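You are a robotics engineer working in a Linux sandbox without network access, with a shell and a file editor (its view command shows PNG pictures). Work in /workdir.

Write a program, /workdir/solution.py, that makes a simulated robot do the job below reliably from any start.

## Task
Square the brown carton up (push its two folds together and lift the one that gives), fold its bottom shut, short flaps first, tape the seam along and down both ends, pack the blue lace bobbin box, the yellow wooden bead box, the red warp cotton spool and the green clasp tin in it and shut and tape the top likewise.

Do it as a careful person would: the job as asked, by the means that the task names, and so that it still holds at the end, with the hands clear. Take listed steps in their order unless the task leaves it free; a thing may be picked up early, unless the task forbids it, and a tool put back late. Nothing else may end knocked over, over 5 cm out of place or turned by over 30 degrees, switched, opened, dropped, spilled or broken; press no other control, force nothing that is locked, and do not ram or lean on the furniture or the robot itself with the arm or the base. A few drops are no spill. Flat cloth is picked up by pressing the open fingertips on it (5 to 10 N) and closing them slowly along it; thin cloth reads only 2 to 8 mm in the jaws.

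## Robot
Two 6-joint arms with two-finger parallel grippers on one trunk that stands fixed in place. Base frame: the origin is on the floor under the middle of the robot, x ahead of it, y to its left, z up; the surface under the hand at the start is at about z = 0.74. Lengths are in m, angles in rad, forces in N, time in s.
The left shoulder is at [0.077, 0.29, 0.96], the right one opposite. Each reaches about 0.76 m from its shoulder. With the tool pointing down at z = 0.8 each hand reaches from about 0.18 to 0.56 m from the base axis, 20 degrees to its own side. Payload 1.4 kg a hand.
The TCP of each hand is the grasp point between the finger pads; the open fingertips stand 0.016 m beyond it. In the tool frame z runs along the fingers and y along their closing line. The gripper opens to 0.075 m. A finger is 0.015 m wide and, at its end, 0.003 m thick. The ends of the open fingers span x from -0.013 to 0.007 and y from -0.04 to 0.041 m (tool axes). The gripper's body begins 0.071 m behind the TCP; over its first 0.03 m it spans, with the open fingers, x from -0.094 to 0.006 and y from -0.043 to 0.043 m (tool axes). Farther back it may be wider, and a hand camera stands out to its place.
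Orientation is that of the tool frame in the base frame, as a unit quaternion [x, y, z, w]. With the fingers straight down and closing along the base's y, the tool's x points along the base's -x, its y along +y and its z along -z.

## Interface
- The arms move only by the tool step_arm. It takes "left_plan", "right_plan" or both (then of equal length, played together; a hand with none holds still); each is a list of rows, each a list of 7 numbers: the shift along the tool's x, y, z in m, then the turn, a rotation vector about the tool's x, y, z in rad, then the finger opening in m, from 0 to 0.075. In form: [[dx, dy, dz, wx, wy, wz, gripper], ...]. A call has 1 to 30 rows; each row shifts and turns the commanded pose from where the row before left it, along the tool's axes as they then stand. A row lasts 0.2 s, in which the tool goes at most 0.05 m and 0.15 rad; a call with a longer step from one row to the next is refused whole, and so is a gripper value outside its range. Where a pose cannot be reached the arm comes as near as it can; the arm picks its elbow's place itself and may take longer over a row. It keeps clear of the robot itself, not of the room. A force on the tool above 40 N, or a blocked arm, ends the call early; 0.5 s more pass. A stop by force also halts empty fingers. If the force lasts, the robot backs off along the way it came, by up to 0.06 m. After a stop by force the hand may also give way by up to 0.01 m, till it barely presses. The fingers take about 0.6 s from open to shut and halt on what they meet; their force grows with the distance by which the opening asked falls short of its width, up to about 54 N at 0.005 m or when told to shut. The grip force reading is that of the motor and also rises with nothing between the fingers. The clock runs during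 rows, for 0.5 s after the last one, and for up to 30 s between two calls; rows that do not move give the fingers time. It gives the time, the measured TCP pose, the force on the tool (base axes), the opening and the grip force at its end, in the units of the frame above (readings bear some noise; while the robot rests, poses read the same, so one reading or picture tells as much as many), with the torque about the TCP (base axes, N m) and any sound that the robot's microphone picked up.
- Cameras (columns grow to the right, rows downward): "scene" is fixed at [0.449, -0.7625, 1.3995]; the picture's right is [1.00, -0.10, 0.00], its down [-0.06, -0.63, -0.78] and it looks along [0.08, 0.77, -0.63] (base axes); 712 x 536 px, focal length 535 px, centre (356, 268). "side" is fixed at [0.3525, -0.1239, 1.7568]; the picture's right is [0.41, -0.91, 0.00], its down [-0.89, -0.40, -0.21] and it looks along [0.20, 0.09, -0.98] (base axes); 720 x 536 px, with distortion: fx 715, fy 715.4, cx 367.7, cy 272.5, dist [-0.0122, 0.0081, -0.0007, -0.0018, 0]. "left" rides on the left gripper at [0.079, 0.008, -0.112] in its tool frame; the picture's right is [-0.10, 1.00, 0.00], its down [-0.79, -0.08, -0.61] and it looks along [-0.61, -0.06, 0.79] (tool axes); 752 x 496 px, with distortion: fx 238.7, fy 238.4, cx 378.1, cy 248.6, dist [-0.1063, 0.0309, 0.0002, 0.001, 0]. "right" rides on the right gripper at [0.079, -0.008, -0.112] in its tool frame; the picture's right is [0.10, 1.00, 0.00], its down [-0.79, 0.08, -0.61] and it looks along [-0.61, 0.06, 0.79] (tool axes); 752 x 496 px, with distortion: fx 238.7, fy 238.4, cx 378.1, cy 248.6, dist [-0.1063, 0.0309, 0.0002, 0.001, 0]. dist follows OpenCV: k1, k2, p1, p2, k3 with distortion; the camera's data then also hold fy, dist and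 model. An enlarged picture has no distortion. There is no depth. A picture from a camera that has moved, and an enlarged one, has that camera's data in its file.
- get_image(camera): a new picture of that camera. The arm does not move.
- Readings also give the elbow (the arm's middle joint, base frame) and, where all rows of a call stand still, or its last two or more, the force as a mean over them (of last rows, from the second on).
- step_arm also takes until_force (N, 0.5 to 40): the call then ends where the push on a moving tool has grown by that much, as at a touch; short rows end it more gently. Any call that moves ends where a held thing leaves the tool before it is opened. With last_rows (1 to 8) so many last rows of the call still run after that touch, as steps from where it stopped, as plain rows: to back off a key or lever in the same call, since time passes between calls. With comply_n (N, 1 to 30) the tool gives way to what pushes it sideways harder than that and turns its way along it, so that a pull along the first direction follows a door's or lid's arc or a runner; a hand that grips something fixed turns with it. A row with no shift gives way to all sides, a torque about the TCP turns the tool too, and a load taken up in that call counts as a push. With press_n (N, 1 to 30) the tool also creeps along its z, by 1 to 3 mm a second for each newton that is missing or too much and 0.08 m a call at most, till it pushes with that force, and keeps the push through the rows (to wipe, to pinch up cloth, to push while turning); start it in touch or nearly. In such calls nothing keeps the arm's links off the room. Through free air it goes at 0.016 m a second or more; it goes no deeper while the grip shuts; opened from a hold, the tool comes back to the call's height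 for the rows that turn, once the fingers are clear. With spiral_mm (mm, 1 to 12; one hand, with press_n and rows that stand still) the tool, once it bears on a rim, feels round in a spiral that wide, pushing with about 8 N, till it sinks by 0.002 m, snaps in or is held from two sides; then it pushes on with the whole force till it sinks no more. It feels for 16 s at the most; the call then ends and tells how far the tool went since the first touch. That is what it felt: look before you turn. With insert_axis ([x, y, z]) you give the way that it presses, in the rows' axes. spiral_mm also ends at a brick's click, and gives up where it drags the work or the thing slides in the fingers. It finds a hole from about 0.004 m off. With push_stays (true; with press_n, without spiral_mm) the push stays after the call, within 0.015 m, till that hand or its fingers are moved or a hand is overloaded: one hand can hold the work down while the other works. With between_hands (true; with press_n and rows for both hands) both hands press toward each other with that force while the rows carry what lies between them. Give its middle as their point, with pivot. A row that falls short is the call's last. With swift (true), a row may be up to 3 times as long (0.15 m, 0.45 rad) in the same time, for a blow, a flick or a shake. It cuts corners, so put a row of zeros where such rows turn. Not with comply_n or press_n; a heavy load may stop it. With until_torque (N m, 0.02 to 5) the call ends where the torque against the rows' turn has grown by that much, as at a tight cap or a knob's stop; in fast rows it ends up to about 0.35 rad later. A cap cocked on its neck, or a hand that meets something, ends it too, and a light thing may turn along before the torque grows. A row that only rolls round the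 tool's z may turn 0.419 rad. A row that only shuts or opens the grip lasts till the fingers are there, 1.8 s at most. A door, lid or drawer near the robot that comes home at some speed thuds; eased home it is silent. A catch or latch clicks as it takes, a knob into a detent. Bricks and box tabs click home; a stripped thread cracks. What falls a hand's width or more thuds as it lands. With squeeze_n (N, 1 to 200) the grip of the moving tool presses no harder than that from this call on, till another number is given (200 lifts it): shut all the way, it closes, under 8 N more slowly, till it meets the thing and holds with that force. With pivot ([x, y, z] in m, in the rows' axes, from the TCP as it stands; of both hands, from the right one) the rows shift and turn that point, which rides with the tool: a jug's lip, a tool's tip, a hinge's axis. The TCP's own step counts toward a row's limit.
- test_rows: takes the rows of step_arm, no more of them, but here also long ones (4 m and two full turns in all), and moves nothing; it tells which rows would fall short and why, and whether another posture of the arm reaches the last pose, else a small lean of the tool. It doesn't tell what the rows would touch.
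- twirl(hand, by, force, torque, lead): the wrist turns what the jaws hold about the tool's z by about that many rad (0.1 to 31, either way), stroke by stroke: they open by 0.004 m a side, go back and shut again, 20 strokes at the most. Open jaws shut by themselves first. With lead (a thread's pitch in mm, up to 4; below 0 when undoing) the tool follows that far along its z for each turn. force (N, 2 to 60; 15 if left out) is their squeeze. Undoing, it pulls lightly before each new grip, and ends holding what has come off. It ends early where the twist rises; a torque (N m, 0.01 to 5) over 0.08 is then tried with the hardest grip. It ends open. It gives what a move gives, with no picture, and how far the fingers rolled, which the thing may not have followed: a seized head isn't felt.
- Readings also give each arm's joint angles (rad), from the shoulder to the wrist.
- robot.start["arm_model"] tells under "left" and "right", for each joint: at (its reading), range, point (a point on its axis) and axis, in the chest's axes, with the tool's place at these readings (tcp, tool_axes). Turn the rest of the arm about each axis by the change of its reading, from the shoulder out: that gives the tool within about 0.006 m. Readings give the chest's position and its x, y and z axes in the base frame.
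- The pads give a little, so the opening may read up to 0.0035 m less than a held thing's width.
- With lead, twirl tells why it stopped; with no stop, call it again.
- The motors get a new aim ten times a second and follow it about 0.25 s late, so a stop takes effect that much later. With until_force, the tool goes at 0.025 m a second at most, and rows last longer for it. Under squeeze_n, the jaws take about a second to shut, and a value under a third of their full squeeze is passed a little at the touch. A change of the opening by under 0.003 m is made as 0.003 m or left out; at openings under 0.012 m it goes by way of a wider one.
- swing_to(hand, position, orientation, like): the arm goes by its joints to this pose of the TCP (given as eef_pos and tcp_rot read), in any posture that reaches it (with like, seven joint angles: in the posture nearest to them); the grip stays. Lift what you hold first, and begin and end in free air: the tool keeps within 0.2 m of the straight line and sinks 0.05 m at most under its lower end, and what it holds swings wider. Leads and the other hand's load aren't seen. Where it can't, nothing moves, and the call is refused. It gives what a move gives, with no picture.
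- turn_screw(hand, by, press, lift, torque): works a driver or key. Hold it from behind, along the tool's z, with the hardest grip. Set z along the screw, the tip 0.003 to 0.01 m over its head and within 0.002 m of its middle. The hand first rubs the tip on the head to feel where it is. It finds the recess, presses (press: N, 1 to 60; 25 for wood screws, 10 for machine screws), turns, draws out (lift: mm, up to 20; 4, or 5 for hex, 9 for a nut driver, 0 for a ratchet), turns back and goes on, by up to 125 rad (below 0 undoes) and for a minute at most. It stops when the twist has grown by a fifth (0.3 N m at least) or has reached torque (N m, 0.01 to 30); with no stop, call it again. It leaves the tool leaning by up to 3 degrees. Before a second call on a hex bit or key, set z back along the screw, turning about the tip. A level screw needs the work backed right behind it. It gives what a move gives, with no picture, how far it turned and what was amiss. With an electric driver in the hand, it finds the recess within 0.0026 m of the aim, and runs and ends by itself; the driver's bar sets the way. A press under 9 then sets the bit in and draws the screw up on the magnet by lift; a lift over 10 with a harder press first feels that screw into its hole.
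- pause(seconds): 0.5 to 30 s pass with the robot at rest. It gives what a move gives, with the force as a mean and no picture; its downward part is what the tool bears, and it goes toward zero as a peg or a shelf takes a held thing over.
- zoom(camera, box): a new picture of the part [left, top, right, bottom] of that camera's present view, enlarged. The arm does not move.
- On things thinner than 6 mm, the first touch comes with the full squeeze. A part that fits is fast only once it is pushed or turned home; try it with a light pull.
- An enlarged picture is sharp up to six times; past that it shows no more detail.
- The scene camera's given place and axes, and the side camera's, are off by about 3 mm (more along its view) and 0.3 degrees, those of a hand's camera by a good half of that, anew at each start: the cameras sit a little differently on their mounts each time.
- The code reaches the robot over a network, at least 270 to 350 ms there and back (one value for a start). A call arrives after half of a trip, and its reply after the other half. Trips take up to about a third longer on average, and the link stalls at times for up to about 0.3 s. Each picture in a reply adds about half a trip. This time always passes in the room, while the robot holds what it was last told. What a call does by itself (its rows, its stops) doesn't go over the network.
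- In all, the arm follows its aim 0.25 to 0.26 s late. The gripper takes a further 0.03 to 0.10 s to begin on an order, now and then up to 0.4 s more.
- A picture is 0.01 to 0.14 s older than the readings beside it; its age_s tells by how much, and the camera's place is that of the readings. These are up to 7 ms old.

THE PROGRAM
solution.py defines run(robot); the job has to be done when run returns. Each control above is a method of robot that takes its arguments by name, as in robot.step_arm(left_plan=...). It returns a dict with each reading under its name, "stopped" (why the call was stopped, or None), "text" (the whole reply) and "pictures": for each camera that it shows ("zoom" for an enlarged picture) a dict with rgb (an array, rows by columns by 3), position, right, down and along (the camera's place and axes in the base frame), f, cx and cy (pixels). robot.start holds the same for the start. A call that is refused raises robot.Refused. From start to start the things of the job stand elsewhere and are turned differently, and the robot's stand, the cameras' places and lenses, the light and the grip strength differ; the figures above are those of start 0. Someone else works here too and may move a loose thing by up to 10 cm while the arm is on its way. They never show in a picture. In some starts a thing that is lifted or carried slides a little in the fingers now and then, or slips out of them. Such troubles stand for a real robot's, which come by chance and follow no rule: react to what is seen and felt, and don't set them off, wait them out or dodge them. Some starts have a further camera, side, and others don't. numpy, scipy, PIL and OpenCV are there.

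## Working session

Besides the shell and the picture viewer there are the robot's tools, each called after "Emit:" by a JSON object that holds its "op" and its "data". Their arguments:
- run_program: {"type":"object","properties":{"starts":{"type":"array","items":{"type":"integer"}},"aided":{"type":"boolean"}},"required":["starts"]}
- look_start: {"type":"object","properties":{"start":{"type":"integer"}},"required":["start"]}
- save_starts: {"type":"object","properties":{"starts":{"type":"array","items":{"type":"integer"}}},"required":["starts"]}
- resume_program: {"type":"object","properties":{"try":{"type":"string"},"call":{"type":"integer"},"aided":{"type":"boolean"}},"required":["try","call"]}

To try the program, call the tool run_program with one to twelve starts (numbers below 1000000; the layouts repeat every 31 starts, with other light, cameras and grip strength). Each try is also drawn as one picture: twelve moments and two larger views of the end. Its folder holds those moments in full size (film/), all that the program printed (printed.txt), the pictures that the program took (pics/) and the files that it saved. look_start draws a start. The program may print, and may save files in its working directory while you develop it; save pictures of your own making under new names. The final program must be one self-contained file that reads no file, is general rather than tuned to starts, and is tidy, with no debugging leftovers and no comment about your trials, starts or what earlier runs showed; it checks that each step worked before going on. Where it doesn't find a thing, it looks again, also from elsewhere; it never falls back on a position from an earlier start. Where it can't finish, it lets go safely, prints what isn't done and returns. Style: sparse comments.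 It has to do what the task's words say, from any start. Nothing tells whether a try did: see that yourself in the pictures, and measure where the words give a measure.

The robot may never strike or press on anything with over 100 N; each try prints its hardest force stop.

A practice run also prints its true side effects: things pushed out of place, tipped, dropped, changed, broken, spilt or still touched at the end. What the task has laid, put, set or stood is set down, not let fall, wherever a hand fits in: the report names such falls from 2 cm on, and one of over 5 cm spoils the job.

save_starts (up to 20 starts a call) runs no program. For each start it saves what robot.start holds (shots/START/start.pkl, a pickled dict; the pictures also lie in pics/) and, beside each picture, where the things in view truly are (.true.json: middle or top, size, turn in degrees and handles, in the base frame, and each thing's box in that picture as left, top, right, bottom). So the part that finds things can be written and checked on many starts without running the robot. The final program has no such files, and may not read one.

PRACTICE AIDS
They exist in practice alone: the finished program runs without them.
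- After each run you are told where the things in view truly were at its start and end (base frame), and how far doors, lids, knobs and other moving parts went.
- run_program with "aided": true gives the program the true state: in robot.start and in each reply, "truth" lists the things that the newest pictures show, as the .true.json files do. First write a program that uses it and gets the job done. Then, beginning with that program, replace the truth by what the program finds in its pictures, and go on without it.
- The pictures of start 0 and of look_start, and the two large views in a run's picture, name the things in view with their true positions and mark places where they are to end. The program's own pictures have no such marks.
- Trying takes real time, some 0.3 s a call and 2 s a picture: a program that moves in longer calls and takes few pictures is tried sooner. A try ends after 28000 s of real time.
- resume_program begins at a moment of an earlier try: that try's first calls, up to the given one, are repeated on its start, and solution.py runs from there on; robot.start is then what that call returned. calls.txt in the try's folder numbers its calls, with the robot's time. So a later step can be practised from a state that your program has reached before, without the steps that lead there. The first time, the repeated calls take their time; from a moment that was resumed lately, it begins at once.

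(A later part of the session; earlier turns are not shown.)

View /workdir/runs/087_start127/film.png

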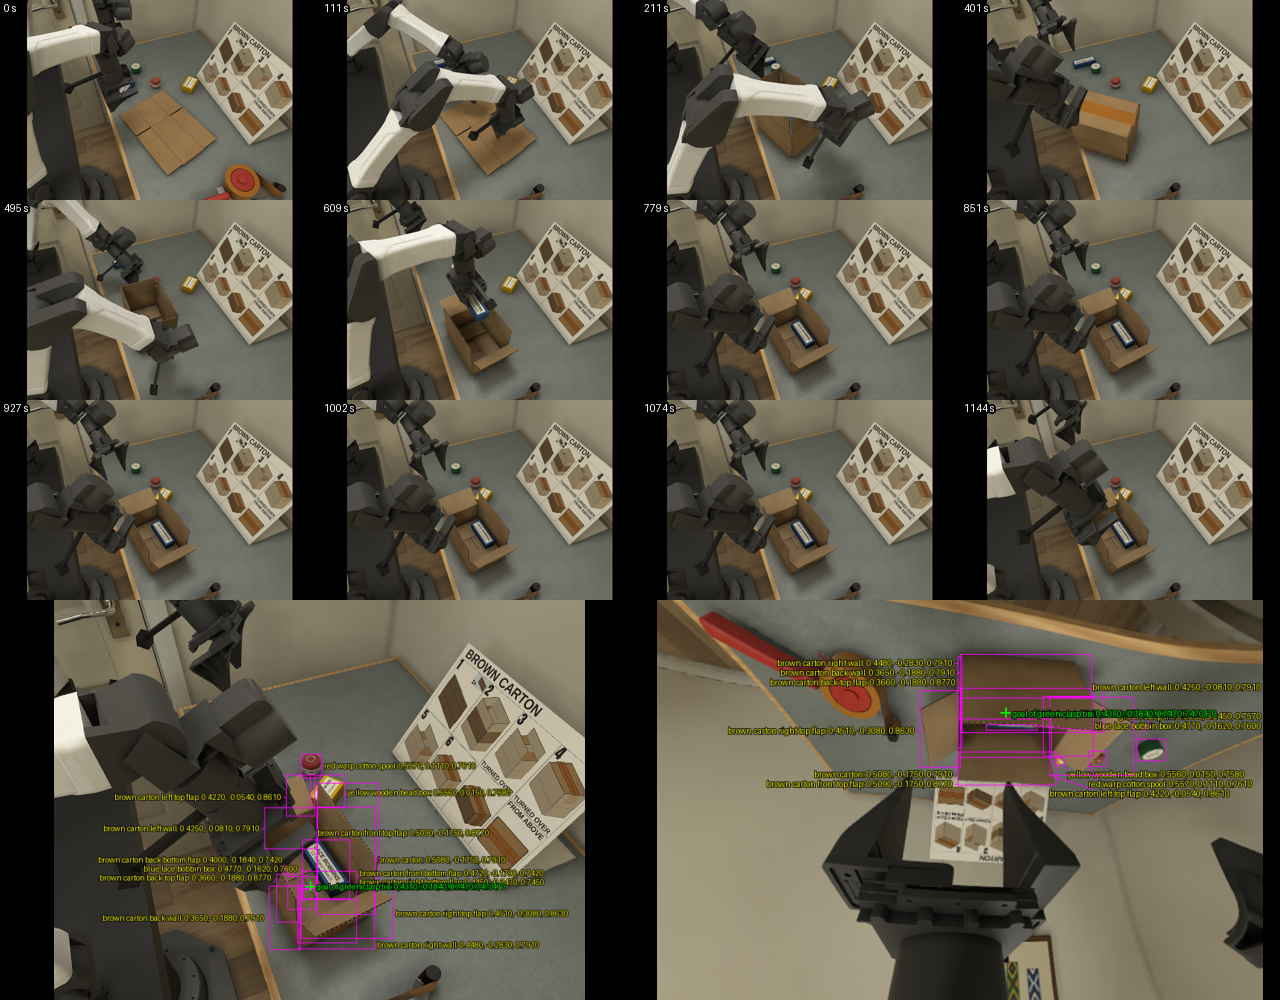

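```bash
cd /workdir/src; cat k_pack.py; cat /tmp/rp.py
```

```text
# ---------------------------------------------------------------- packing

STAGE = on_table((0.405, 0.055, rad(8)))
FLOOR = -0.099
# Where in the carton each item is lowered, and how far it is then slid along the seam.
SLOTS = dict(zip(ITEMS, ((0.012, 0.015, 0), (-0.014, 0.046, 0.011), (-0.012, -0.022, 0.015), (-0.004, -0.063, 0))))


def contents(A, *without):
    return [bounds(A.carton.pose * pose, SHAPES[name]) for name, pose in A.packed.items() if name not in without]


def plan_pack(A, name):
    """The right hand's grip that suits both the item where it lies and a free place in the carton."""
    length, width, _ = ITEMS[name][1]
    *wish, slide = SLOTS[name]
    outside, inside = close_room(A, name), A.carton.panels()[:8] + contents(A)
    opening = min(OPEN, width + 0.024)
    corners = item_shape(name)
    rim = np.column_stack([np.vstack([corners, (corners + np.roll(corners, 2, axis=0)) / 2]), np.zeros(2 * len(corners))])

    def way(spin, pitch, depth, along, lean, x, y, swing):
        start = A.things[name].turned(UP, spin if name in ROUND else np.pi * round(spin / np.pi))
        grip = item_grip(name, pitch, depth, along * (length - width))
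        slot = A.carton.pose * flat_pose((x, y, FLOOR), np.copysign(np.pi / 2, y) + swing)
        end = slot.turned(slot.R[:, 0], lean)
        return slot, start * grip, end.shifted((slot.p[2] - end(corners)[:, 2].min()) * UP) * grip

    def cost(spin, pitch, depth, along, lean, x, y, swing, care=4):
        slot, pick, put = way(spin, pitch, depth, along, lean, x, y, swing)
        wishes = (0.018 - depth) / 0.02, along / 2, lean / 0.4, (x - wish[0]) / 0.03, (y - wish[1]) / 0.03, swing / 0.5
        gap = min(clear_of_box(placed(slot, rim), *box) for box in inside)
        return (np.square(wishes).sum() + max(0, 1 - gap / 0.012) ** 2 + care * max(0, 1 - gap / 0.005) ** 2
                + sum(hardship('right', pose, opening, outside, 0.012) for pose in (pick, pick.back(0.075)))
                + hardship('right', put.shifted(slide * A.carton.pose.R[:, 1]), width + 0.004, inside, 0.008))

    x, _ = cheapest(cost, (-np.pi, np.pi), (-0.55, 0.65), (0.01, 0.02), (-0.8, 0.8), (-0.2, 0.2), (-0.03, 0.03), (-0.07, 0.07), (-0.3, 0.3))
    log('   pack', name, np.degrees(x[[0, 1, 4, 7]]).round(), x[[2, 3, 5, 6]], round(cost(*x, care=0), 2))
    return cost(*x, care=0), *way(*x), opening


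def over_carton(A, pose):
    return eased('right', A.carton.pose * pose.shifted(0.195 * UP), rad(3))


def find_packed(A, name, *guesses):
    """Notes the item's place if it is in the carton: by its outline or, where it lies askew, by its colour."""
    def coloured(fit):
        outline = views[1].project(A.carton.pose(slot(fit.x)(item_shape(name))))
        inside = cv2.fillConvexPoly(np.zeros(views[1].rgb.shape[:2], np.uint8), cv2.convexHull(np.rint(outline).astype(np.int32)), 1)
        return ITEMS[name][0].covers(views[1].rgb[inside > 0] / views[1].grey).sum() > 0.025 * inside.sum()

    slot = lambda x: flat_pose((*x[:2], FLOOR), x[2])
    views = look_all(A)
    carton = A.carton.fitted(views)
    A.carton = carton if carton.support > 0.45 else A.carton
    hiding = [pose(CUBE * half) for pose, half in A.carton.panels()[:8] + contents(A, name)]
    parts = lambda x: [(s, paint, hiding) for s, paint, _ in moved(A.carton.pose * slot(x), SHAPES[name])]
    anywhere = np.mgrid[-0.04:0.04:4j, -0.07:0.07:5j, 0:2.4:1j if name in ROUND else 4j].reshape(3, -1).T
    for tries, enough in ([numbers(g) for g in guesses], 0.35), (anywhere, 0.45):
        fits = [Fit(views, parts, x, (0.012, 0.012, 1e-3 if name in ROUND else 0.2)).solve(24) for x in tries]
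        fit = max(filter(coloured, fits), key=lambda f: f.support, default=None)
        if fit:
            log('   packed', name, fit.x, round(fit.support, 2), int(fit.hits.sum()), true_of(A, name))
        if fit and fit.support > enough:
            A.packed[name] = slot(fit.x)
            return True
    grid = np.mgrid[-0.06:0.06:41j, -0.09:0.09:61j, FLOOR:FLOOR:1j].reshape(3, -1).T
    points = A.carton.pose(grid + 0.03 * UP)
    patch = (ITEMS[name][0].covers(views[1].colours(points)) & views[1].sees(points)).reshape(41, 61)
    patch = ndimage.binary_opening(patch, np.ones((2, 2))).ravel()
    if patch.sum() > 50:
        A.packed[name] = flat_pose(grid[patch].mean(axis=0), np.pi / 2)
    return name in A.packed


def shove(A, name, pose):
    """Pushes an item against the far wall, to leave room for the fingers beside it."""
    x, y, _ = pose.p
    half = ITEMS[name][1][1] / 2

    def at(x, height):
        return A.carton.pose * tip_pose((x, y, FLOOR + height), (0.1 + 4.5 * x, 0.15, -1), (0, -1, 0))

    near, far = x - half - 0.014, 0.0685 - 2 * half - 0.001
    A.move(right=at(near, 0.06), grip={'right': 0})
    A.move(right=at(near, 0.012), step=0.015)
    A.move(right=[at(far, 0.012), at(far - 0.008, 0.012), at(0, 0.06)], step=0.01)
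    return flat_pose((0.068 - half, y, FLOOR), np.pi / 2)


def pack(A, name):
    width = ITEMS[name][1][1]
    bring(A, PACKING, 0.035, 12)
    if name not in A.things:
        rest(A, 'left')
        go(A, room(A), right=over_carton(A, flat_pose((0, -0.02, FLOOR), np.pi / 2) * item_grip(name, 0.2, 0.015)))
        if find_packed(A, name):
            return
        seek(A, name)
    stage = free_place(A, name, STAGE, 0.02)
    if np.linalg.norm(A.things[name].p - stage.p) > 0.04 or plan_pack(A, name)[0] > 1:
        shift_item(A, name, {h: stage for h in HANDS})
    rest(A, 'left')
    price, slot, pick, put, opening = plan_pack(A, name)
    if price > 2.5 or np.linalg.norm(A.things[name].p - stage.p) > 0.06:
        raise Trouble(f'the {name} lies awkwardly')
    slot, put = [A.carton.pose.inv() * pose for pose in (slot, put)]
    pick = take(A, 'right', name, width, pick, opening)
    A.load['right'] = item_balls(name, pick.inv() * A.things[name])
    A.move(right=eased('right', pick.shifted(0.09 * UP), rad(3)))
    A.carton = approach(A, None, right=over_carton(A, put))
    box, slide = A.carton.pose, vec(0, SLOTS[name][2], 0)
    del A.things[name]
    A.move(right=[over_carton(A, put), box * put.shifted(0.05 * UP)], step=0.02)
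    A.move(right=box * put.shifted(0.014 * UP), step=0.012)
    error = np.clip(A.read('right').p - A.cmd['right'].p, -0.004, 0.004)
    log('   lowering', error)
    A.move(right=[(box * put.shifted(d)).shifted(-0.7 * error) for d in (0, slide)], step=0.007, rest=1)
    del A.held['right']
    A.load['right'], slot = NOTHING, slot.shifted(slide)
    A.jaws('right', width + 0.006)
    A.move(right=box * put.shifted(slide).back(0.04), step=0.015)
    if not A.packed:
        slot = shove(A, name, slot)
    A.move(right=[eased('right', box * put.shifted(0.1 * UP), rad(3)), over_carton(A, put)])
    A.jaws('right', OPEN)
    if not find_packed(A, name, slot):
        raise Trouble(f'the {name} is not seen in the carton')
exec(open('/workdir/src/lib.py').read())
def replay(tag):
    d=run_dir(tag); st0,_=start_of(0)
    mount={h:read(st0,h).inv()*camera_pose(st0['pictures'][h]) for h in HANDS}
    files=sorted(glob.glob(d+'/pics/*.png'),key=lambda f:int(os.path.basename(f).split('_')[0]))
    F={}
    for f in files: F.setdefault(int(os.path.basename(f).split('_')[0]),[]).append(f)
    cam=lambda f:os.path.basename(f)[:-4].split('_')[1]
    state={}
    def feed(fs):
        pics={cam(f):load(f) for f in fs}
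        for h in HANDS:
            if h in pics:
                P=camera_pose(pics[h])*mount[h].inv(); state.update({h+'_eef_pos':P.p,h+'_tcp_rot':Rot.from_matrix(P.R).as_quat(),h+'_opening':OPEN})
        return pics
    class B: pass
    b=B(); pics=feed(F[0]); state['pictures']=pics; b.start=state
    A=Robot(b); views=[A.view(c,p) for c,p in pics.items()]
    ns=sorted(F)[1:13]
    for a,c in zip(ns[::2],ns[1::2]):
        views+=[A.view(k,p) for k,p in feed(F[a]+F[c]).items()]
    A.calibrate(views)
    def at(*ns): return [A.view(k,p) for k,p in feed([f for n in ns for f in F.get(n,[])]).items()]
    return A,at,F
```

```bash
cd /workdir/src; cat f_things.py; sed -n 1,200p l_job.py
```

```text
# ---------------------------------------------------------------- loose things

def rest_pose(hand):
    return watching(hand, vec(0.47, -0.285 * SIDE[hand], TABLE), 0.26, rad(25))


def rest(A, hand):
    if not A.cmd[hand].near(rest_pose(hand), 0.02, 10):
        go(A, room(A), **{hand: rest_pose(hand)})


RESTING = {h: arm_balls(h, rest_pose(h), OPEN) for h in HANDS}


def seek(A, name):
    """Looks for a thing around its last place, then all over the table."""
    last = [A.things.pop(name).p] if name in A.things else []
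    for target in last + [vec(0.48, y, TABLE) for y in (0.18, -0.45, -0.1)]:
        hand = min(HANDS, key=lambda h: abs(target[1] - shoulder(h)[1]))
        rest(A, other(hand))
        go(A, room(A), **{hand: watching(hand, target + 0.06 * UP, 0.24, rad(35))})
        pose = find(look_all(A), name, A.things)
        if pose:
            A.things[name] = pose
            return
    raise Trouble(f'the {name} is nowhere to be seen')


def whereabouts(A, name):
    if name not in A.things:
        seek(A, name)
    return A.things[name]


def spot(A, name, *cameras):
    """Measures a thing's place anew; tells whether it is about where it was."""
    before = A.things[name]
    pose, fit = locate(A.look(*cameras), SHAPES[name], before, (0.012, 1e-3 if name in ROUND else 0.15))
    log('   spot', name, numbers(before), numbers(pose), round(fit.support, 2), int(fit.hits.sum()), true_of(A, name))
    if fit.support > 0.4:
        A.things[name] = pose
    else:
        seek(A, name)
    return fit.support > 0.4 and pose.near(before, 0.014, 12)


def take(A, hand, name, width, pose, opening):
    """Grips a thing after a last look at it; gives the pose of the grip."""
    grip = A.things[name].inv() * pose
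    go(A, room(A), {hand: opening}, **{hand: eased(hand, pose.back(0.075), rad(3))})
    if not spot(A, name, hand):
        raise Trouble(f'the {name} has moved')
    pose = A.things[name] * grip
    A.move(**{hand: pose.back(0.035)})
    error = np.clip(A.read(hand).p - A.cmd[hand].p, -0.006, 0.006)
    A.move(**{hand: pose.shifted(-0.7 * error)}, step=0.015, rest=1)
    A.jaws(hand, 0, 30 if name in ROUND else 12 if name in ITEMS else 200)
    narrowest = min(ITEMS[name][1]) if name in ITEMS else width
    if not narrowest - 0.008 < A.opening(hand) < width + 0.018:
        raise Trouble(f'the fingers missed the {name}')
    A.held[hand] = name, min(width, A.opening(hand)), pose, opening
    return pose


def release(A, hand, pose):
    opening = A.held.pop(hand)[3]
    A.load[hand] = NOTHING
    A.jaws(hand, opening)
    A.move(**{hand: eased(hand, pose.back(0.075), rad(3))})


def set_down(A, hand, pose):
    """Lowers the load till the table bears it; it may hang lower in the fingers than it was taken."""
    for height, step in (0.02, 0.025), (0.009, 0.011), (-0.001, 0.007):
        A.move(**{hand: pose.shifted(height * UP)}, step=step, rest=int(height < 0))
        if A.read(hand).p[2] > A.cmd[hand].p[2] + 0.0065:
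            break
    release(A, hand, pose)


def outline_points(name, pose):
    centre, half = bounds(pose, SHAPES[name])
    grid = np.mgrid[-1:1:9j, -1:1:5j, 0:1].reshape(3, -1).T
    return np.column_stack([centre(grid * half)[:, :2], np.full(len(grid), TABLE + 0.005), np.zeros(len(grid))])


def free_place(A, name, wish, gap, taken=()):
    """A place near the wish where a thing lies on the table, outside the taken areas and if possible that far from all else."""
    boxes, best, least = room(A, name), None, 1.0
    for shift in sorted(np.mgrid[-0.24:0.25:0.015, -0.24:0.25:0.015, 0:1].reshape(3, -1).T, key=np.linalg.norm):
        points, far = outline_points(name, wish.shifted(shift)), np.linalg.norm(shift)
        if far < least and np.percentile(A.inland(points), 15) > 0.016 and all(clear_of_box(points, *box) > 0.014 for box in taken):
            lack = max(0, 1 - min(clear_of_box(points, *box) for box in boxes) / gap)
            if lack < 0.55 and far + 0.12 * lack < least:
                best, least = wish.shifted(shift), far + 0.12 * lack
    if best is None:
        raise Trouble(f'the table has no room for the {name}')
    return best


def hardship(hand, pose, opening, boxes, gap=0.006):
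    """Zero for a pose well within reach and clear of everything, one at the limit of either."""
    clear = clear_of_room(arm_balls(hand, pose, opening), boxes)
    return max(0, 1 - margin(hand, [pose]) / rad(9)) ** 2 + max(0, 1 - clear / gap) ** 2


def crowding(hand, poses, opening):
    """The like for the distance from the other arm at rest."""
    return 3 * max(0, 1 - min(clear_of_balls(arm_balls(hand, p, opening), RESTING[other(hand)]) for p in poses) / 0.035) ** 2


def item_grip(name, pitch, depth, along=0.0):
    R = frame(mix(-UP, heading(0), pitch), -heading(0))
    return Pose(vec(along, 0, ITEMS[name][1][2] - depth) + R @ (0.003, 0, -0.008), R)


def draw(A, name, ends, goal, force):
    """Slides a thing that cannot be gripped where it lies toward the goal, with the shut fingertips on its top between two ends."""
    def touch(hand, lean, aside, spin, share):
        top = ends[0] + share * (ends[1] - ends[0]) - 0.016 * unit(way)
        out = heading(bearing(top - shoulder(hand)) + aside)
        R = frame(mix(-UP, out, lean), -out) @ rot_z(spin)
        pose = Pose(top - R @ (-0.003 - 0.01 * np.clip(4 * R[2, 0], -1, 1), 0, TIP), R)
        return pose.back(0.03).shifted(0.025 * UP), pose, pose.shifted(way), pose.shifted(way + 0.04 * UP)

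    def plan(hand):
        def cost(lean, aside, spin, share):
            poses = touch(hand, lean, aside, spin, share)
            wishes = lean, aside / 3, spin / 3, share - 0.5
            return np.square(wishes).sum() + 3 * sum(hardship(hand, pose, 0, boxes, 0.01) for pose in poses) + crowding(hand, poses, 0)
        x, price = cheapest(cost, (0, 1.05), (-1.5, 1.5), (-1.6, 1.6), (0, 1))
        log('   draw', hand, name, way.round(3), np.degrees(x[:3]).round(), x[3], round(price, 2))
        return price, hand, touch(hand, *x)

    def leeway(way):
        points = np.vstack([outline_points(name, here.shifted(t * way)) for t in (0.5, 1)])
        return min(0.01, np.percentile(A.inland(points), 15), *[clear_of_box(points, *box) for box in boxes])

    here, boxes = A.things[name], close_room(A, name)
    way = max((length * heading(bearing(goal - here.p) + rad(a)) for a in (0, 20, -20, 40, -40, 60, -60) for length in (0.09, 0.06)), key=leeway)
    price, hand, (above, start, end, away) = min(map(plan, HANDS))
    if price > 12:
        raise Trouble(f'the {name} is out of reach')
    rest(A, other(hand))
    go(A, room(A), {hand: 0}, **{hand: above})
    pushes = [leaning(hand, start.toward(end, t), force * (pull * unit(way) - UP)) for t, pull in ((0, 0), (0.2, 0.33), (1, 0.33))]
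    A.move(**{hand: [start] + pushes}, step=0.008)
    A.move(**{hand: [end, away]})
    seek(A, name)


def plan_shift(A, hand, name, goal):
    """The easiest way to move an item."""
    _, width, height = ITEMS[name][1]
    boxes, loose = close_room(A, name), name not in ROUND

    def way(spin, pitch, side, _, depth, swing):
        start = A.things[name].turned(UP, spin if name in ROUND else np.pi * round(spin / np.pi))
        grip, end = item_grip(name, pitch, depth), goal.turned(UP, swing)
        return start, (start * grip).turned(start.R[:, 0], side, start((0, 0, height - depth))), end, end * grip

    def cost(spin, pitch, side, opening, depth, swing):
        start, pick, _, put = way(spin, pitch, side, opening, depth, swing)
        wishes = pitch / 1.2, side / 0.3, (0.018 - depth) / 0.02, loose * wrap(swing, np.pi) / 0.6
        poses = put, put.back(0.075), pick.back(0.075)
        return (np.square(wishes).sum() + crowding(hand, poses[1:], opening) + 3 * sum(hardship(hand, p, opening, boxes) for p in poses)
                + 3 * hardship(hand, pick, opening, boxes + [bounds(start, SHAPES[name])]))

    x, price = cheapest(cost, (-np.pi, np.pi), (-0.5, 1.05), (-0.4 * loose, 0.4 * loose), (width + 0.012, min(OPEN, width + 0.03)),
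                        (0.008, 0.02), (-np.pi, np.pi))
    log('   plan', hand, name, numbers(A.things[name])[:2].round(2), goal.p[:2].round(2), np.degrees(x[[1, 2, 5]]).round(), x[3:5], round(price, 2))
    return price, *way(*x)[1:], x[3]


def shift_item(A, name, goals):
    length, width, height = ITEMS[name][1]
    for bearable in 1.6, 1.6, 3, 8:
        plans = {h: plan_shift(A, h, name, goals[h]) for h in HANDS}
        hand = min(HANDS, key=lambda h: plans[h][0] + 0.2 * SIDE[h])
        price, pick, end, put, opening = plans[hand]
        if price < bearable:
            break
        draw(A, name, A.things[name]([(s * (length - width) / 2, 0, height) for s in (-1, 1)]), goals['left'].p, 8)
    else:
        raise Trouble(f'the {name} gives no hold')
    rest(A, other(hand))
    pick = take(A, hand, name, width, pick, opening)
    A.load[hand] = item_balls(name, put.inv() * end)
    A.move(**{hand: eased(hand, pick.shifted(0.065 * UP), rad(3))})
    go(A, room(A, name), **{hand: eased(hand, put.shifted(0.065 * UP), rad(3))})
    set_down(A, hand, put)
    A.things[name] = end
    spot(A, name, hand)


def item_balls(name, pose):
    length, width, height = ITEMS[name][1]
    return placed(pose, np.array([(x, 0, height / 2, 0.55 * width) for x in np.linspace(-0.5, 0.5, 3) * (length - width)]))


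# ---------------------------------------------------------------- the job

WORKPLACE = [(on_table((0.44, -0.2, 0)), (0.18, 0.185, 0.1)), (on_table((0.42, 0, 0)), (0.16, 0.03, 0.1)),
             (on_table((0.395, 0, 0)), (0.135, 0.085, 0.1))]


def get_ready(A):
    A.calibrate(A.survey())
    A.squaring, A.taping = squaring_place(A), taping_place(A)
    log('   places', numbers(A.squaring), numbers(A.taping))
    for name in SHAPES:
        whereabouts(A, name)


def clear_table(A):
    """Takes the tape gun and the items out of the carton's way."""
    def put_aside(A, name):
        points = outline_points(name, whereabouts(A, name))
        if any(clear_of_box(points, *box) < gap for boxes, gap in ((WORKPLACE, 0), (sweep, 0.012)) for box in boxes):
            wishes = {'left': on_table((0.47, 0.25, 0)), 'right': on_table((0.47, 0.1, 0))}
            shift_item(A, name, {h: free_place(A, name, wish, 0.033, sweep + WORKPLACE) for h, wish in wishes.items()})

    flat = whereabouts(A, 'carton')
    sweep = [bounds(flat.toward(A.squaring, t), SHAPES['carton']) for t in np.linspace(0.2, 1, 5)]
    insist(A, ready_gun, sweep)
    for name in sorted(ITEMS, key=lambda n: whereabouts(A, n).p[0] > 0.6):
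        insist(A, put_aside, name)


def open_up(A):
    for _ in range(8):
        see_flat(A)
        start = A.things['carton']
        if start.near(A.squaring, 0.022, 7):
            return square(A)
        drag(A, on_table((*A.squaring.p[:2], start.yaw + np.clip(wrap(A.squaring.yaw - start.yaw), -0.6, 0.6))))
    raise Trouble('the flat carton does not come to its place')


def shut(A, most):
    inspect(A)
    if A.carton.upper[:2].max() < rad(25):
        if not A.carton.place.near(A.taping, 0.11, 52):
            bring(A, A.taping)
        before = A.carton.upper.copy()
        fold_short(A, most)
        views = inspect(A)
        if not A.carton.short_flaps_down(views[0]):
            A.carton.upper = np.minimum(before, 0)
            raise Trouble('a short flap stays up')
    if not A.carton.place.near(A.taping, 0.03, 9):
        bring(A, A.taping, 0.03, 9)
    fold_long(A)
    inspect(A, 0.12)
    if A.carton.upper[:2].min() < rad(32):
        raise Trouble('a long flap stays up')


def seal(A):
    bring(A, A.taping, 0.025, 6.5)
    tape(A)
    views = inspect(A)
    near_end = watching('right', A.carton.pose((0, -0.1, -0.03)), 0.18, rad(54), rad(75))
    go(A, room(A), right=eased('right', near_end * flat_pose((0, 0, 0), rad(22))))
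    contrast = A.carton.taped(views + A.look('right'), 10)
    log('   taped', contrast)
    if contrast.min() < 0.05:
        raise Trouble('the tape does not cover the seam and both ends')


def open_top(A):
    bring(A, PACKING, 0.018, 6)
    spread(A)
    A.doubts = A.carton.variants([2, 3], rad(-5))
    inspect(A, 0.15)
    if A.carton.upper[2:].max() > rad(-16):
        raise Trouble('a short flap stands in the way')


def put_back(A):
    right_gun(A)
    bring_gun(A, A.home)
    rest(A, 'right')


def withdraw(A, hand):
    if hand in A.held:
        name, _, pose, _ = A.held[hand]
        rest(A, other(hand))
        A.move(**{hand: eased(hand, A.read(hand).back(0.03).shifted(0.06 * UP))})
        go(A, room(A, name), **{hand: eased(hand, pose.shifted(0.08 * UP))})
        set_down(A, hand, pose)
    A.load[hand] = NOTHING
    A.move(**{hand: A.read(hand)}, grip={hand: min(OPEN, A.opening(hand) + 0.008)}, squeeze_n=200)
    if A.read(hand).p[2] < TABLE + 0.3:
        A.move(**{hand: eased(hand, A.read(hand).back(0.06).shifted(0.02 * UP))}, step=0.02)
    A.reset(hand)


def let_go(A):
    """Draws both hands back and sets down what is held; an arm that finds no way is first swung to its side."""
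    for h in sorted(HANDS, key=lambda h: h in A.held):
        for again in False, True:
            try:
                if again:
                    A.reset(h, tool(h, rad([-10, 5, 85, 65, 90, 0])))
                withdraw(A, h)
                break
            except (Trouble, A.robot.Refused) as trouble:
                print(f'While letting go: {trouble}')
                log('!!LETGO', trouble)


def insist(A, step, *arguments):
    for _ in range(12):
        try:
            if A.held:
                raise Trouble('a hand cannot set its load down')
            return step(A, *arguments)
        except (Trouble, A.robot.Refused) as trouble:
            print(f'Setback: {trouble}')
            log('!!SETBACK', step.__name__, trouble)
            reason = trouble
            let_go(A)
    raise Stuck(reason)


JOB = [('find the things', get_ready),
       ('make room', clear_table),
       ('square the carton up', open_up),
       ('stand it bottom up', upend),
       ('fold the bottom shut', shut, 157),
       ('tape the bottom', seal),
       ('change ends', change_ends),
       ('turn the carton over', turn_over),
       ('open the top', open_top),
       *[(f'pack the {name}', pack, name) for name in ITEMS],
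       ('fold the top shut', shut, 150),
       ('tape the top', seal),
       ('put the tape gun back', put_back)]
```

```bash
cd /workdir; ls runs/087_start127/pics | grep png | tail -24; python3 - <<'E'
from PIL import Image, ImageDraw
import glob
S=[124,125,126,128,129,130,137,143,144,146,151]
W=Image.new('RGB',(4*400,3*330))
for i,s in enumerate(S):
    f=sorted(glob.glob(f'runs/087_start{s}/film/*.png'))[-1]
    im=Image.open(f).convert('RGB'); 
    if i==0: print(im.size)
    im=im.resize((400,int(400*im.size[1]/im.size[0])))
    ImageDraw.Draw(im).text((4,4),str(s),fill='yellow')
    W.paste(im,((i%4)*400,(i//4)*330))
W.save('/tmp/ends.png')
E
```

```text
553_side.png
556_left.png
558_left.png
559_right.png
560_scene.png
561_side.png
569_left.png
570_right.png
571_scene.png
572_side.png
575_left.png
577_left.png
578_right.png
579_scene.png
580_side.png
588_left.png
589_right.png
590_scene.png
591_side.png
594_left.png
596_left.png
597_right.png
598_scene.png
599_side.png
(640, 400)
```

```bash
cd /workdir; python3 - <<'E'
from PIL import Image
d='runs/087_start127/pics/'
W=Image.new('RGB',(1504,1032))
for i,n in enumerate(['594_left','596_left','598_scene','599_side']):
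    W.paste(Image.open(d+n+'.png').convert('RGB'),((i%2)*752,(i//2)*496))
W.save('/tmp/a.png')
E
cat src/e_find.py
```

```text
# ---------------------------------------------------------------- finding things

CELL = 0.005
GRID = np.stack(np.meshgrid(np.arange(-0.12, 0.95, CELL), np.arange(-0.8, 0.6, CELL), indexing='ij'), axis=-1)
FAULT_SPREAD = vec(0.008, 0.015, 0.02, 0.035, 0.025, 0.045, 0.008, 0.008, 0.008, 0.004, 0.004, 0.004)
SURVEY = {'left': rad([(26, 8, 94, 62, 86, -51), (-1, 10, 109, 44, 54, -87), (81, 9, 134, 36, 145, -93),
                       (75, -1, 140, 13, 136, -83), (-8, -23, 147, 44, 40, 87), (37, 27, 86, 54, 90, 40)]),
          'right': rad([(18, 10, 100, 59, 94, -33), (7, 5, 124, 33, 77, -85), (62, -29, 147, 58, 139, -102),
                        (40, -7, 114, 61, 130, 14), (-15, 31, 88, 76, 52, 93), (-30, -2, 151, 8, 39, 96)])}


class Plan:
    """The table from above, put together from several views."""

    def __init__(self, views, height=0.02):
        points = np.dstack([GRID, np.full(GRID.shape[:2], TABLE + height)])
        self.colours = [v.colours(points) for v in views]
        self.weights = [v.sees(points.reshape(-1, 3)).reshape(GRID.shape[:2]) * v.focal[0] ** 2 * max(v.pose.p[2] - TABLE - height, 0)
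                        / np.linalg.norm(points - v.pose.p, axis=2) ** 3 for v in views]

    def share(self, test):
        return (sum(w * test(c) for c, w in zip(self.colours, self.weights)) / (sum(self.weights) + 1e-9)).astype(np.float32)

    def spots(self, parts, period=np.pi):
        """The likeliest places of a thing on the grey table, best first."""
        parts = [(np.vstack(solids), self.share(paint.covers)) for solids, paint, _ in parts if isinstance(paint, Paint)]
        span = int(max(np.linalg.norm(corners[:, :2], axis=1).max() for corners, _ in parts) / CELL) + 6
        yaws = np.arange(0, period, rad(6 if span > 25 else 18))
        scores = np.zeros((len(yaws), *GRID.shape[:2]))
        for score, yaw in zip(scores, yaws):
            for corners, share in parts:
                inside = np.zeros((2 * span + 1,) * 2, np.uint8)
                corners = flat_pose((0, 0, 0), yaw)(corners)[:, 1::-1] / CELL + span
                cv2.fillConvexPoly(inside, cv2.convexHull(np.rint(corners).astype(np.int32)), 1)
                around = cv2.dilate(inside, np.ones((11, 11))) - inside
                score += cv2.filter2D(share, -1, inside / inside.sum() - around / around.sum(), borderType=cv2.BORDER_CONSTANT)
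        best = scores.max(axis=0) * np.minimum(ndimage.uniform_filter(self.share(GREY.covers), 2 * span + 9) / 0.35, 1)
        peaks = np.argwhere((best == ndimage.maximum_filter(best, 15)) & (best > 0.04))
        peaks = sorted(map(tuple, peaks), key=lambda p: -best[p])[:8]
        log('   spots', [(GRID[p], round(best[p], 2)) for p in peaks])
        return [on_table((*GRID[p], yaws[scores[:, p[0], p[1]].argmax()])) for p in peaks]


def slots_side(views, pose):
    """The flat carton's pose, turned so that the slots of its upper layer lie on its left half."""
    def darkness(y):
        total = 0
        for v in views:
            line = pose([(x, y, 0.01) for x in (-0.11, -0.09, -0.07, 0.07, 0.09, 0.11)])
            across = line[v.sees(line)][:, None] + np.arange(-0.012, 0.0121, 0.001)[:, None] * pose.R[:, 1]
            light = v.sample(v.rgb, v.project(across))[..., 0]
            total += (1 - light.min(axis=1) / (np.median(light, axis=1) + 1)).sum()
        return total
    return pose if darkness(0.03) > darkness(-0.03) else pose.turned(UP, np.pi)


def locate(views, parts, guess, spread=(0.015, 0.15), reach=24):
    place = lambda x: on_table(x) * on_table(numbers(guess)).inv() * guess
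    fit = Fit(views, lambda x: moved(place(x), parts), numbers(guess), np.repeat(spread, (2, 1))).solve(reach)
    return place(fit.x), fit


def find(views, name, known, plan=None):
    """The thing's pose on the table, or None."""
    plan = plan or Plan(views)
    if name == 'gun':
        lies = zip((ON_PLATE, ON_HUB, *ON_EDGE), [plan] * 2 + [Plan(views, 0.035)] * 2 + [Plan(views, 0.09)])
        guesses = [g * lie for lie, seen in lies for g in seen.spots(moved(lie, SHAPES[name]), 2 * np.pi)[:3]]
    else:
        gun = [bounds(known['gun'], SHAPES['gun'])] if name in ITEMS and 'gun' in known else []
        guesses = [g for g in plan.spots(SHAPES[name]) if clear_of_room(vec((*g.p + 0.02 * UP, 0)), gun) > 0][:3]
    best, most = None, 0.4
    for guess in guesses:
        turns = rad([0, 45, 90, 135] if name in ITEMS and name not in ROUND else [0])
        pose, fit = max((locate(views, SHAPES[name], guess.turned(UP, a), (0.012, 0.2)) for a in turns), key=lambda found: found[1].support)
        if name == 'carton':
            pose, fit = locate(views, SHAPES[name], slots_side(views, pose), (0.005, 0.03), 8)
        elif name == 'gun' and fit.support < 0.6:
            again = locate(views, SHAPES[name], pose, (0.012, 0.2))
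            pose, fit = again if again[1].support > max(fit.support, 0.5) else (pose, fit)
        log('   find', name, numbers(pose), round(pose.R[2, 2]), round(fit.support, 2), int(fit.hits.sum()))
        if fit.support > most and fit.hits.sum() > 15:
            best, most = pose, fit.support
        if most > 0.6:
            break
    return best


def table_map(views, things):
    """For each cell of the grid, how far inside the table's open top it lies."""
    def hull(cells):
        return cv2.fillConvexPoly(np.zeros(GRID.shape[:2], np.uint8), cv2.convexHull(np.rint(cells[:, ::-1]).astype(np.int32)), 1) > 0

    grey = Plan(views, 0).share(lambda c: GREY.covers(c) & (np.abs(np.log(c[..., 1] + 0.01)) < 0.45)) > 0.5
    covered = {name: hull((pose(np.vstack([s for solids, _, _ in SHAPES[name] for s in solids]))[:, :2] - GRID[0, 0]) / CELL)
               for name, pose in things.items()}
    top = grey | ndimage.binary_dilation(np.any(list(covered.values()), axis=0), iterations=3)
    parts = ndimage.label(ndimage.binary_opening(top, iterations=3))[0]
    top = parts == np.median(parts[covered['carton']])
    top = ndimage.binary_fill_holes(top) & hull(np.argwhere(ndimage.binary_opening(top & grey, iterations=3)))
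    return ndimage.distance_transform_edt(top) * CELL


def find_leaflet(views):
    """A box for the leaflet that leans on the table, in a list; the list is empty if there is none."""
    def sheet(x):
        return on_table(x) * Pose((0, 0, 0), rot_y(rad(30))) * flat_pose((0, 0, 0.1485), 0)

    pale = Plan(views, 0).share(lambda c: (hue_and_depth(c)[1] < 0.22) & (c[..., 1] > 1.25))
    yaws, scores = rad(np.arange(-70, 41, 4)), []
    for yaw in yaws:
        foot, around = np.zeros((2, 111, 111))
        for mask, points in (foot, np.mgrid[0.01:0.01:1j, -0.2:0.2:30j]), (around, np.mgrid[-0.02:-0.02:1j, -0.2:0.2:20j]), \
                            (around, np.mgrid[-0.01:0.02:5j, -0.24:0.24:2j]):
            mask[tuple(np.rint(rot_z(yaw)[:2, :2] @ points.reshape(2, -1) / CELL + 55).astype(int))] = 1
        scores.append(cv2.filter2D(pale, -1, foot / foot.sum() - around / around.sum(), borderType=cv2.BORDER_CONSTANT))
    k, *cell = np.unravel_index(np.argmax(scores), np.shape(scores))
    fit = Fit(views, lambda x: [([sheet(x)(CUBE * (0.001, 0.21, 0.1485))], Label(), [])], (*GRID[tuple(cell)], yaws[k]), (0.015, 0.015, 0.06)).solve()
    log('   leaflet', np.max(scores), GRID[tuple(cell)], yaws[k], fit.x, fit.support)
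    return [(sheet(fit.x) * flat_pose((0.03, 0, 0), 0), vec(0.03, 0.21, 0.1485))] * int(fit.support > 0.3)


class Robot(Arms):
    """The arms and the cameras, and where the things are."""

    def __init__(self, robot):
        super().__init__(robot)
        pictures = robot.start['pictures']
        self.mount = {h: self.reading(h).inv() * camera_pose(pictures[h]) for h in HANDS}
        self.fixed = {c: (camera_pose(p), (0.003, 0.005)) for c, p in pictures.items() if c not in HANDS}
        self.packed, self.doubts, self.leaflet = {}, [], []
        self.carton = self.table = self.home = self.squaring = self.taping = None
        self.load = {h: NOTHING for h in HANDS}
        self.sink = 0.0

    def view(self, camera, pic):
        balls = {h: arm_balls(h, self.read(h), self.opening(h), self.load[h]) for h in HANDS}
        if camera in self.fixed:
            pose, slack = self.fixed[camera]
            return View(pic, pose, np.vstack(list(balls.values())) + (0, 0, 0, 0.018), camera, slack)
        pose = self.read(camera) * self.mount[camera]
        own = balls.pop(camera)
        own = own[np.linalg.norm(own[:, :3] - pose.p, axis=1) > own[:, 3] + 0.078] + (0, 0, 0, 0.008)
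        view = View(pic, pose, np.vstack([own, balls.popitem()[1] + (0, 0, 0, 0.018)]), camera)
        view.reading = self.reading(camera)
        return view

    def inland(self, points):
        return ndimage.map_coordinates(self.table, ((np.atleast_2d(points)[:, :2] - GRID[0, 0]) / CELL).T, order=0)

    def look(self, *cameras):
        return [self.view(c, self.robot.get_image(camera=c)['pictures'][c]) for c in cameras]

    def aim(self, view, fault):
        return actual(view.name, view.reading, fault) * self.mount[view.name]

    def adopt(self, hand, fault, views):
        self.correct(hand, fault)
        for v in views:
            if v.name == hand:
                pose = self.aim(v, fault)
                v.balls, v.pose = placed(pose * v.pose.inv(), v.balls), pose

    def calibrate(self, views):
        """Finds the things, and from their outlines in all views the faults of the arms."""
        carton = Plan(views, 0.01).spots(SHAPES['carton'])
        if not carton:
            raise Trouble('no flat carton is in sight')
        x, spread = numbers(carton[0]), (0.012, 0.012, 0.06)
        for h in 'right', 'left':
            fit = Fit([v for v in views if v.name == h or v.name in self.fixed], lambda x: moved(on_table(x), SHAPES['carton']),
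                      np.r_[x, np.zeros(12)], np.r_[spread, FAULT_SPREAD],
                      lambda x, v: self.aim(v, x[3:]) if v.name == h else v.pose).solve(42)
            log('   arm', h, fit.x, fit.support)
            x, spread = fit.x[:3], (0.004, 0.004, 0.015)
            self.adopt(h, fit.x[3:], views)
        plan, found = Plan(views), {}
        for name in SHAPES:
            if pose := find(views, name, found, plan):
                found[name] = pose
        if 'carton' not in found:
            raise Trouble('the flat carton is not seen clearly')
        faults = lambda x, h: x[12:24] if h == 'right' else x[:12]
        fit = Fit(views, lambda x: [p for k, name in enumerate(found) for p in moved(on_table(x[24 + 3 * k:]), SHAPES[name])],
                  np.r_[np.zeros(24), np.ravel([numbers(p) for p in found.values()])],
                  np.r_[FAULT_SPREAD, FAULT_SPREAD, (0.02, 0.02, 0.1) * len(found)],
                  lambda x, v: self.aim(v, faults(x, v.name)) if v.name in HANDS else v.pose)
        fit.all[:24] = np.r_[FAULT['left'], FAULT['right']]
        fit.improve(12).improve(6).improve(4)
        log('   all', fit.x[:12], fit.x[12:24], round(fit.support, 2), (fit.hits.sum(axis=1) / (fit.counts.sum(axis=1) + 1)).round(2))
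        for h in HANDS:
            self.adopt(h, faults(fit.x, h), views)
        for k, v in enumerate(views):
            if v.name in self.fixed:
                self.fixed[v.name] = fit.camera(k), (0.0015, 0.0015)
        self.things.update({name: on_table(fit.x[24 + 3 * k:]) for k, name in enumerate(found)})
        self.table, self.leaflet = table_map(views, self.things), find_leaflet(views)

    def feel(self, **poses):
        """Lowers the fingertips onto the table, and corrects their length by the height at which they bear."""
        self.move(**{h: p.shifted(0.008 * UP) for h, p in poses.items()}, step=0.02)
        for depth in np.arange(0.002, 0.025, 0.005):
            self.move(**{h: p.shifted(-depth * UP) for h, p in poses.items()}, rest=1)
            for h in [h for h, p in poses.items() if self.read(h).p[2] - p.p[2] + depth > 0.0055]:
                tips = placed(self.read(h), hand_balls(self.opening(h)))
                longer = ((tips[:, 2] - tips[:, 3]).min() - TABLE) / -poses.pop(h).R[2, 2]
                log('   longer', h, longer)
                self.mount[h] = self.mount[h].shifted((0, 0, -longer))
                self.correct(h, FAULT[h] + longer * np.eye(12)[11])
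            if not poses:
                return
        raise Trouble('a fingertip found no table to stand on')

    def survey(self):
        views = [self.view(c, pic) for c, pic in self.robot.start['pictures'].items()]
        for left, right in zip(SURVEY['left'], SURVEY['right']):
            go(self, [PLATFORM, (flat_pose((0.5, 0, TABLE), 0), (0.5, 0.8, 0.06))], left=tool('left', left), right=tool('right', right))
            views += self.look(*HANDS)
        return views
```

View /tmp/a.png

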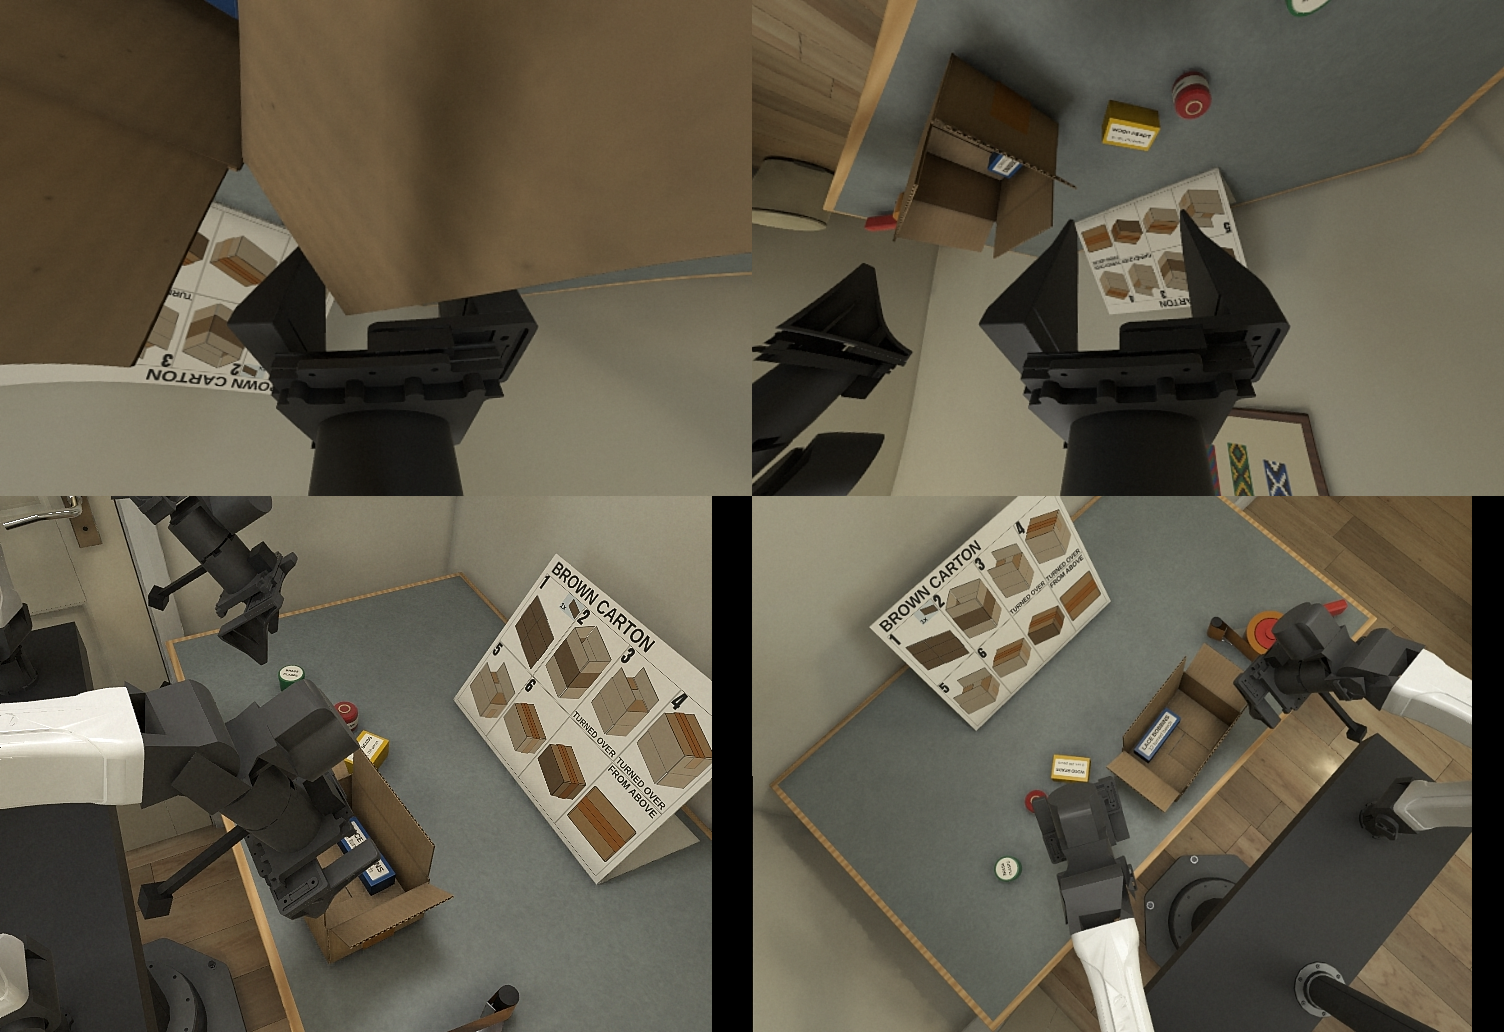

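View /tmp/ends.png

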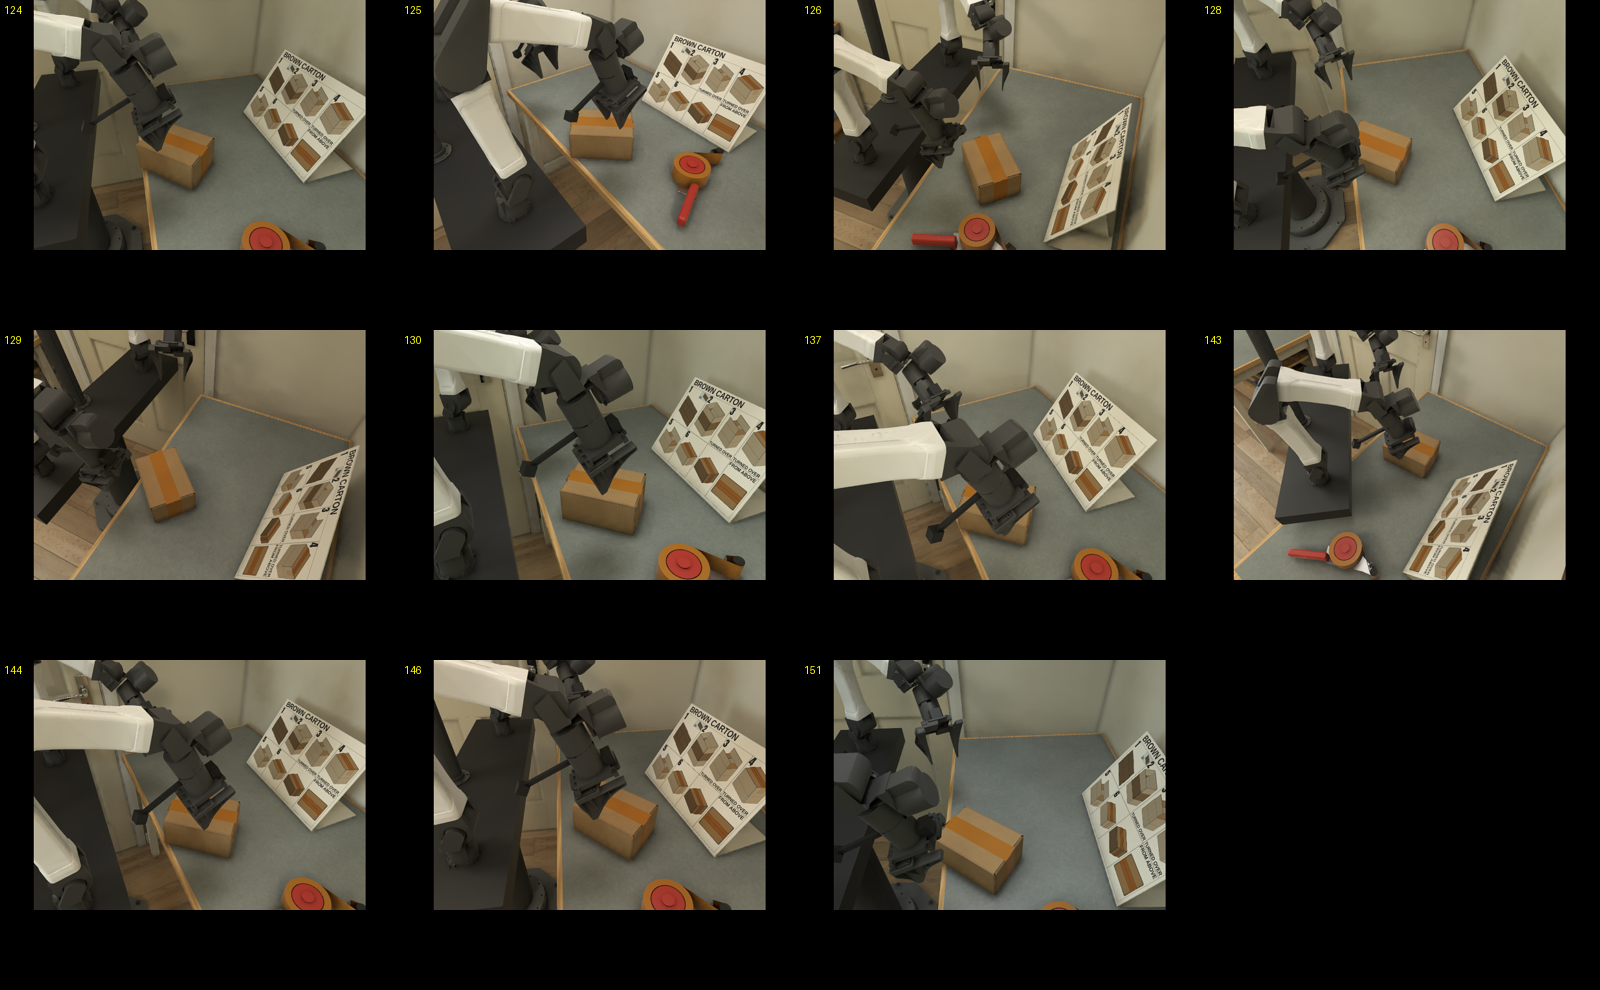

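```bash
cd /workdir/src; grep -n "spot(\|take(" *.py | grep -v "^x_\|^dev\|^fake\|^t_" ; grep -n -B22 -A8 "the carton has moved" f_carton.py; grep -n -A6 "def near\|def turned\|^def wrap\|def yaw" a_base.py
```

```text
f_things.py:37:def spot(A, name, *cameras):
f_things.py:49:def take(A, hand, name, width, pose, opening):
f_things.py:53:    if not spot(A, name, hand):
f_things.py:189:    pick = take(A, hand, name, width, pick, opening)
f_things.py:195:    spot(A, name, hand)
g_square.py:13:    spot(A, 'carton', *HANDS, *A.fixed)
g_square.py:19:    if not spot(A, 'carton', *HANDS, *A.fixed):
i_gun.py:42:    grip = take(A, 'right', 'gun', HANDLE, grip, 0.05)
i_gun.py:48:    spot(A, 'gun', 'right')
i_gun.py:63:    grip = take(A, 'right', 'gun', HANDLE, handle_grip(A.things['gun'], 0.24, 20, -1), 0.05)
i_gun.py:81:    take(A, 'right', 'gun', HANDLE, at(0, 0, 20), 0.05)
i_gun.py:138:    pose = take(A, 'right', 'gun', HANDLE, A.things['gun'] * GUN_MIDDLE * WORK_GRIP, 0.05)
k_pack.py:111:    pick = take(A, 'right', name, width, pick, opening)
132-    def merit(carton):
133-        return carton.support + 0.15 * (carton.lower.max() > 1 and (carton.other_end().taped(views, 40) > 0.1).any())
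134-
135-    guesses, views = [A.carton] + A.doubts, []
136-    for aside, enough in (0, 0.49), (rad(25), 0.46), (rad(-20), 0.42):
137-        step_back(A, A.carton.middle, aside)
138-        views += look_all(A)
139-        found = max((g.fitted(views, loose) for g in guesses), key=merit)
140-        if found.support < 0.6:
141-            found = max([g.sought(views).fitted(views, loose).fitted(views, loose) for g in guesses] + [found], key=merit)
142-        if found.support > enough:
143-            A.carton, A.doubts = found, []
144-            truth(A)
145-            return views
146-    raise Trouble('the carton is not seen clearly')
147-
148-
149-def approach(A, grip, **poses):
150-    """Brings the hands near the opened carton, and makes sure that it is still there."""
151-    go(A, room(A), grip, **poses)
152-    found = A.carton.fitted(look_all(A))
153-    if found.support < 0.35 or not found.place.near(A.carton.place, 0.015, 8):
154:        raise Trouble('the carton has moved')
155-    return found
59:def wrap(a, period=2 * np.pi):
60-    return (a + period / 2) % period - period / 2
61-
62-
63-def mix(a, b, angle):
64-    return np.cos(angle) * a + np.sin(angle) * b
65-
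--
92:    def turned(self, axis, angle, about=None):
93-        r = rot(axis, angle)
94-        c = self.p if about is None else np.asarray(about, float)
95-        return Pose(c + r @ (self.p - c), r @ self.R)
96-
97-    def toward(self, o, t):
98-        w = Rot.from_matrix(self.R.T @ o.R).as_rotvec()
--
104:    def near(self, o, distance, degrees):
105-        return (np.array(self.gap(o)) < (distance, rad(degrees))).all()
106-
107-    @property
108:    def yaw(self):
109-        return bearing(self.R[:, 0])
110-
111-
112-def flat_pose(p, yaw):
113-    return Pose(p, rot(UP, yaw))
114-
```

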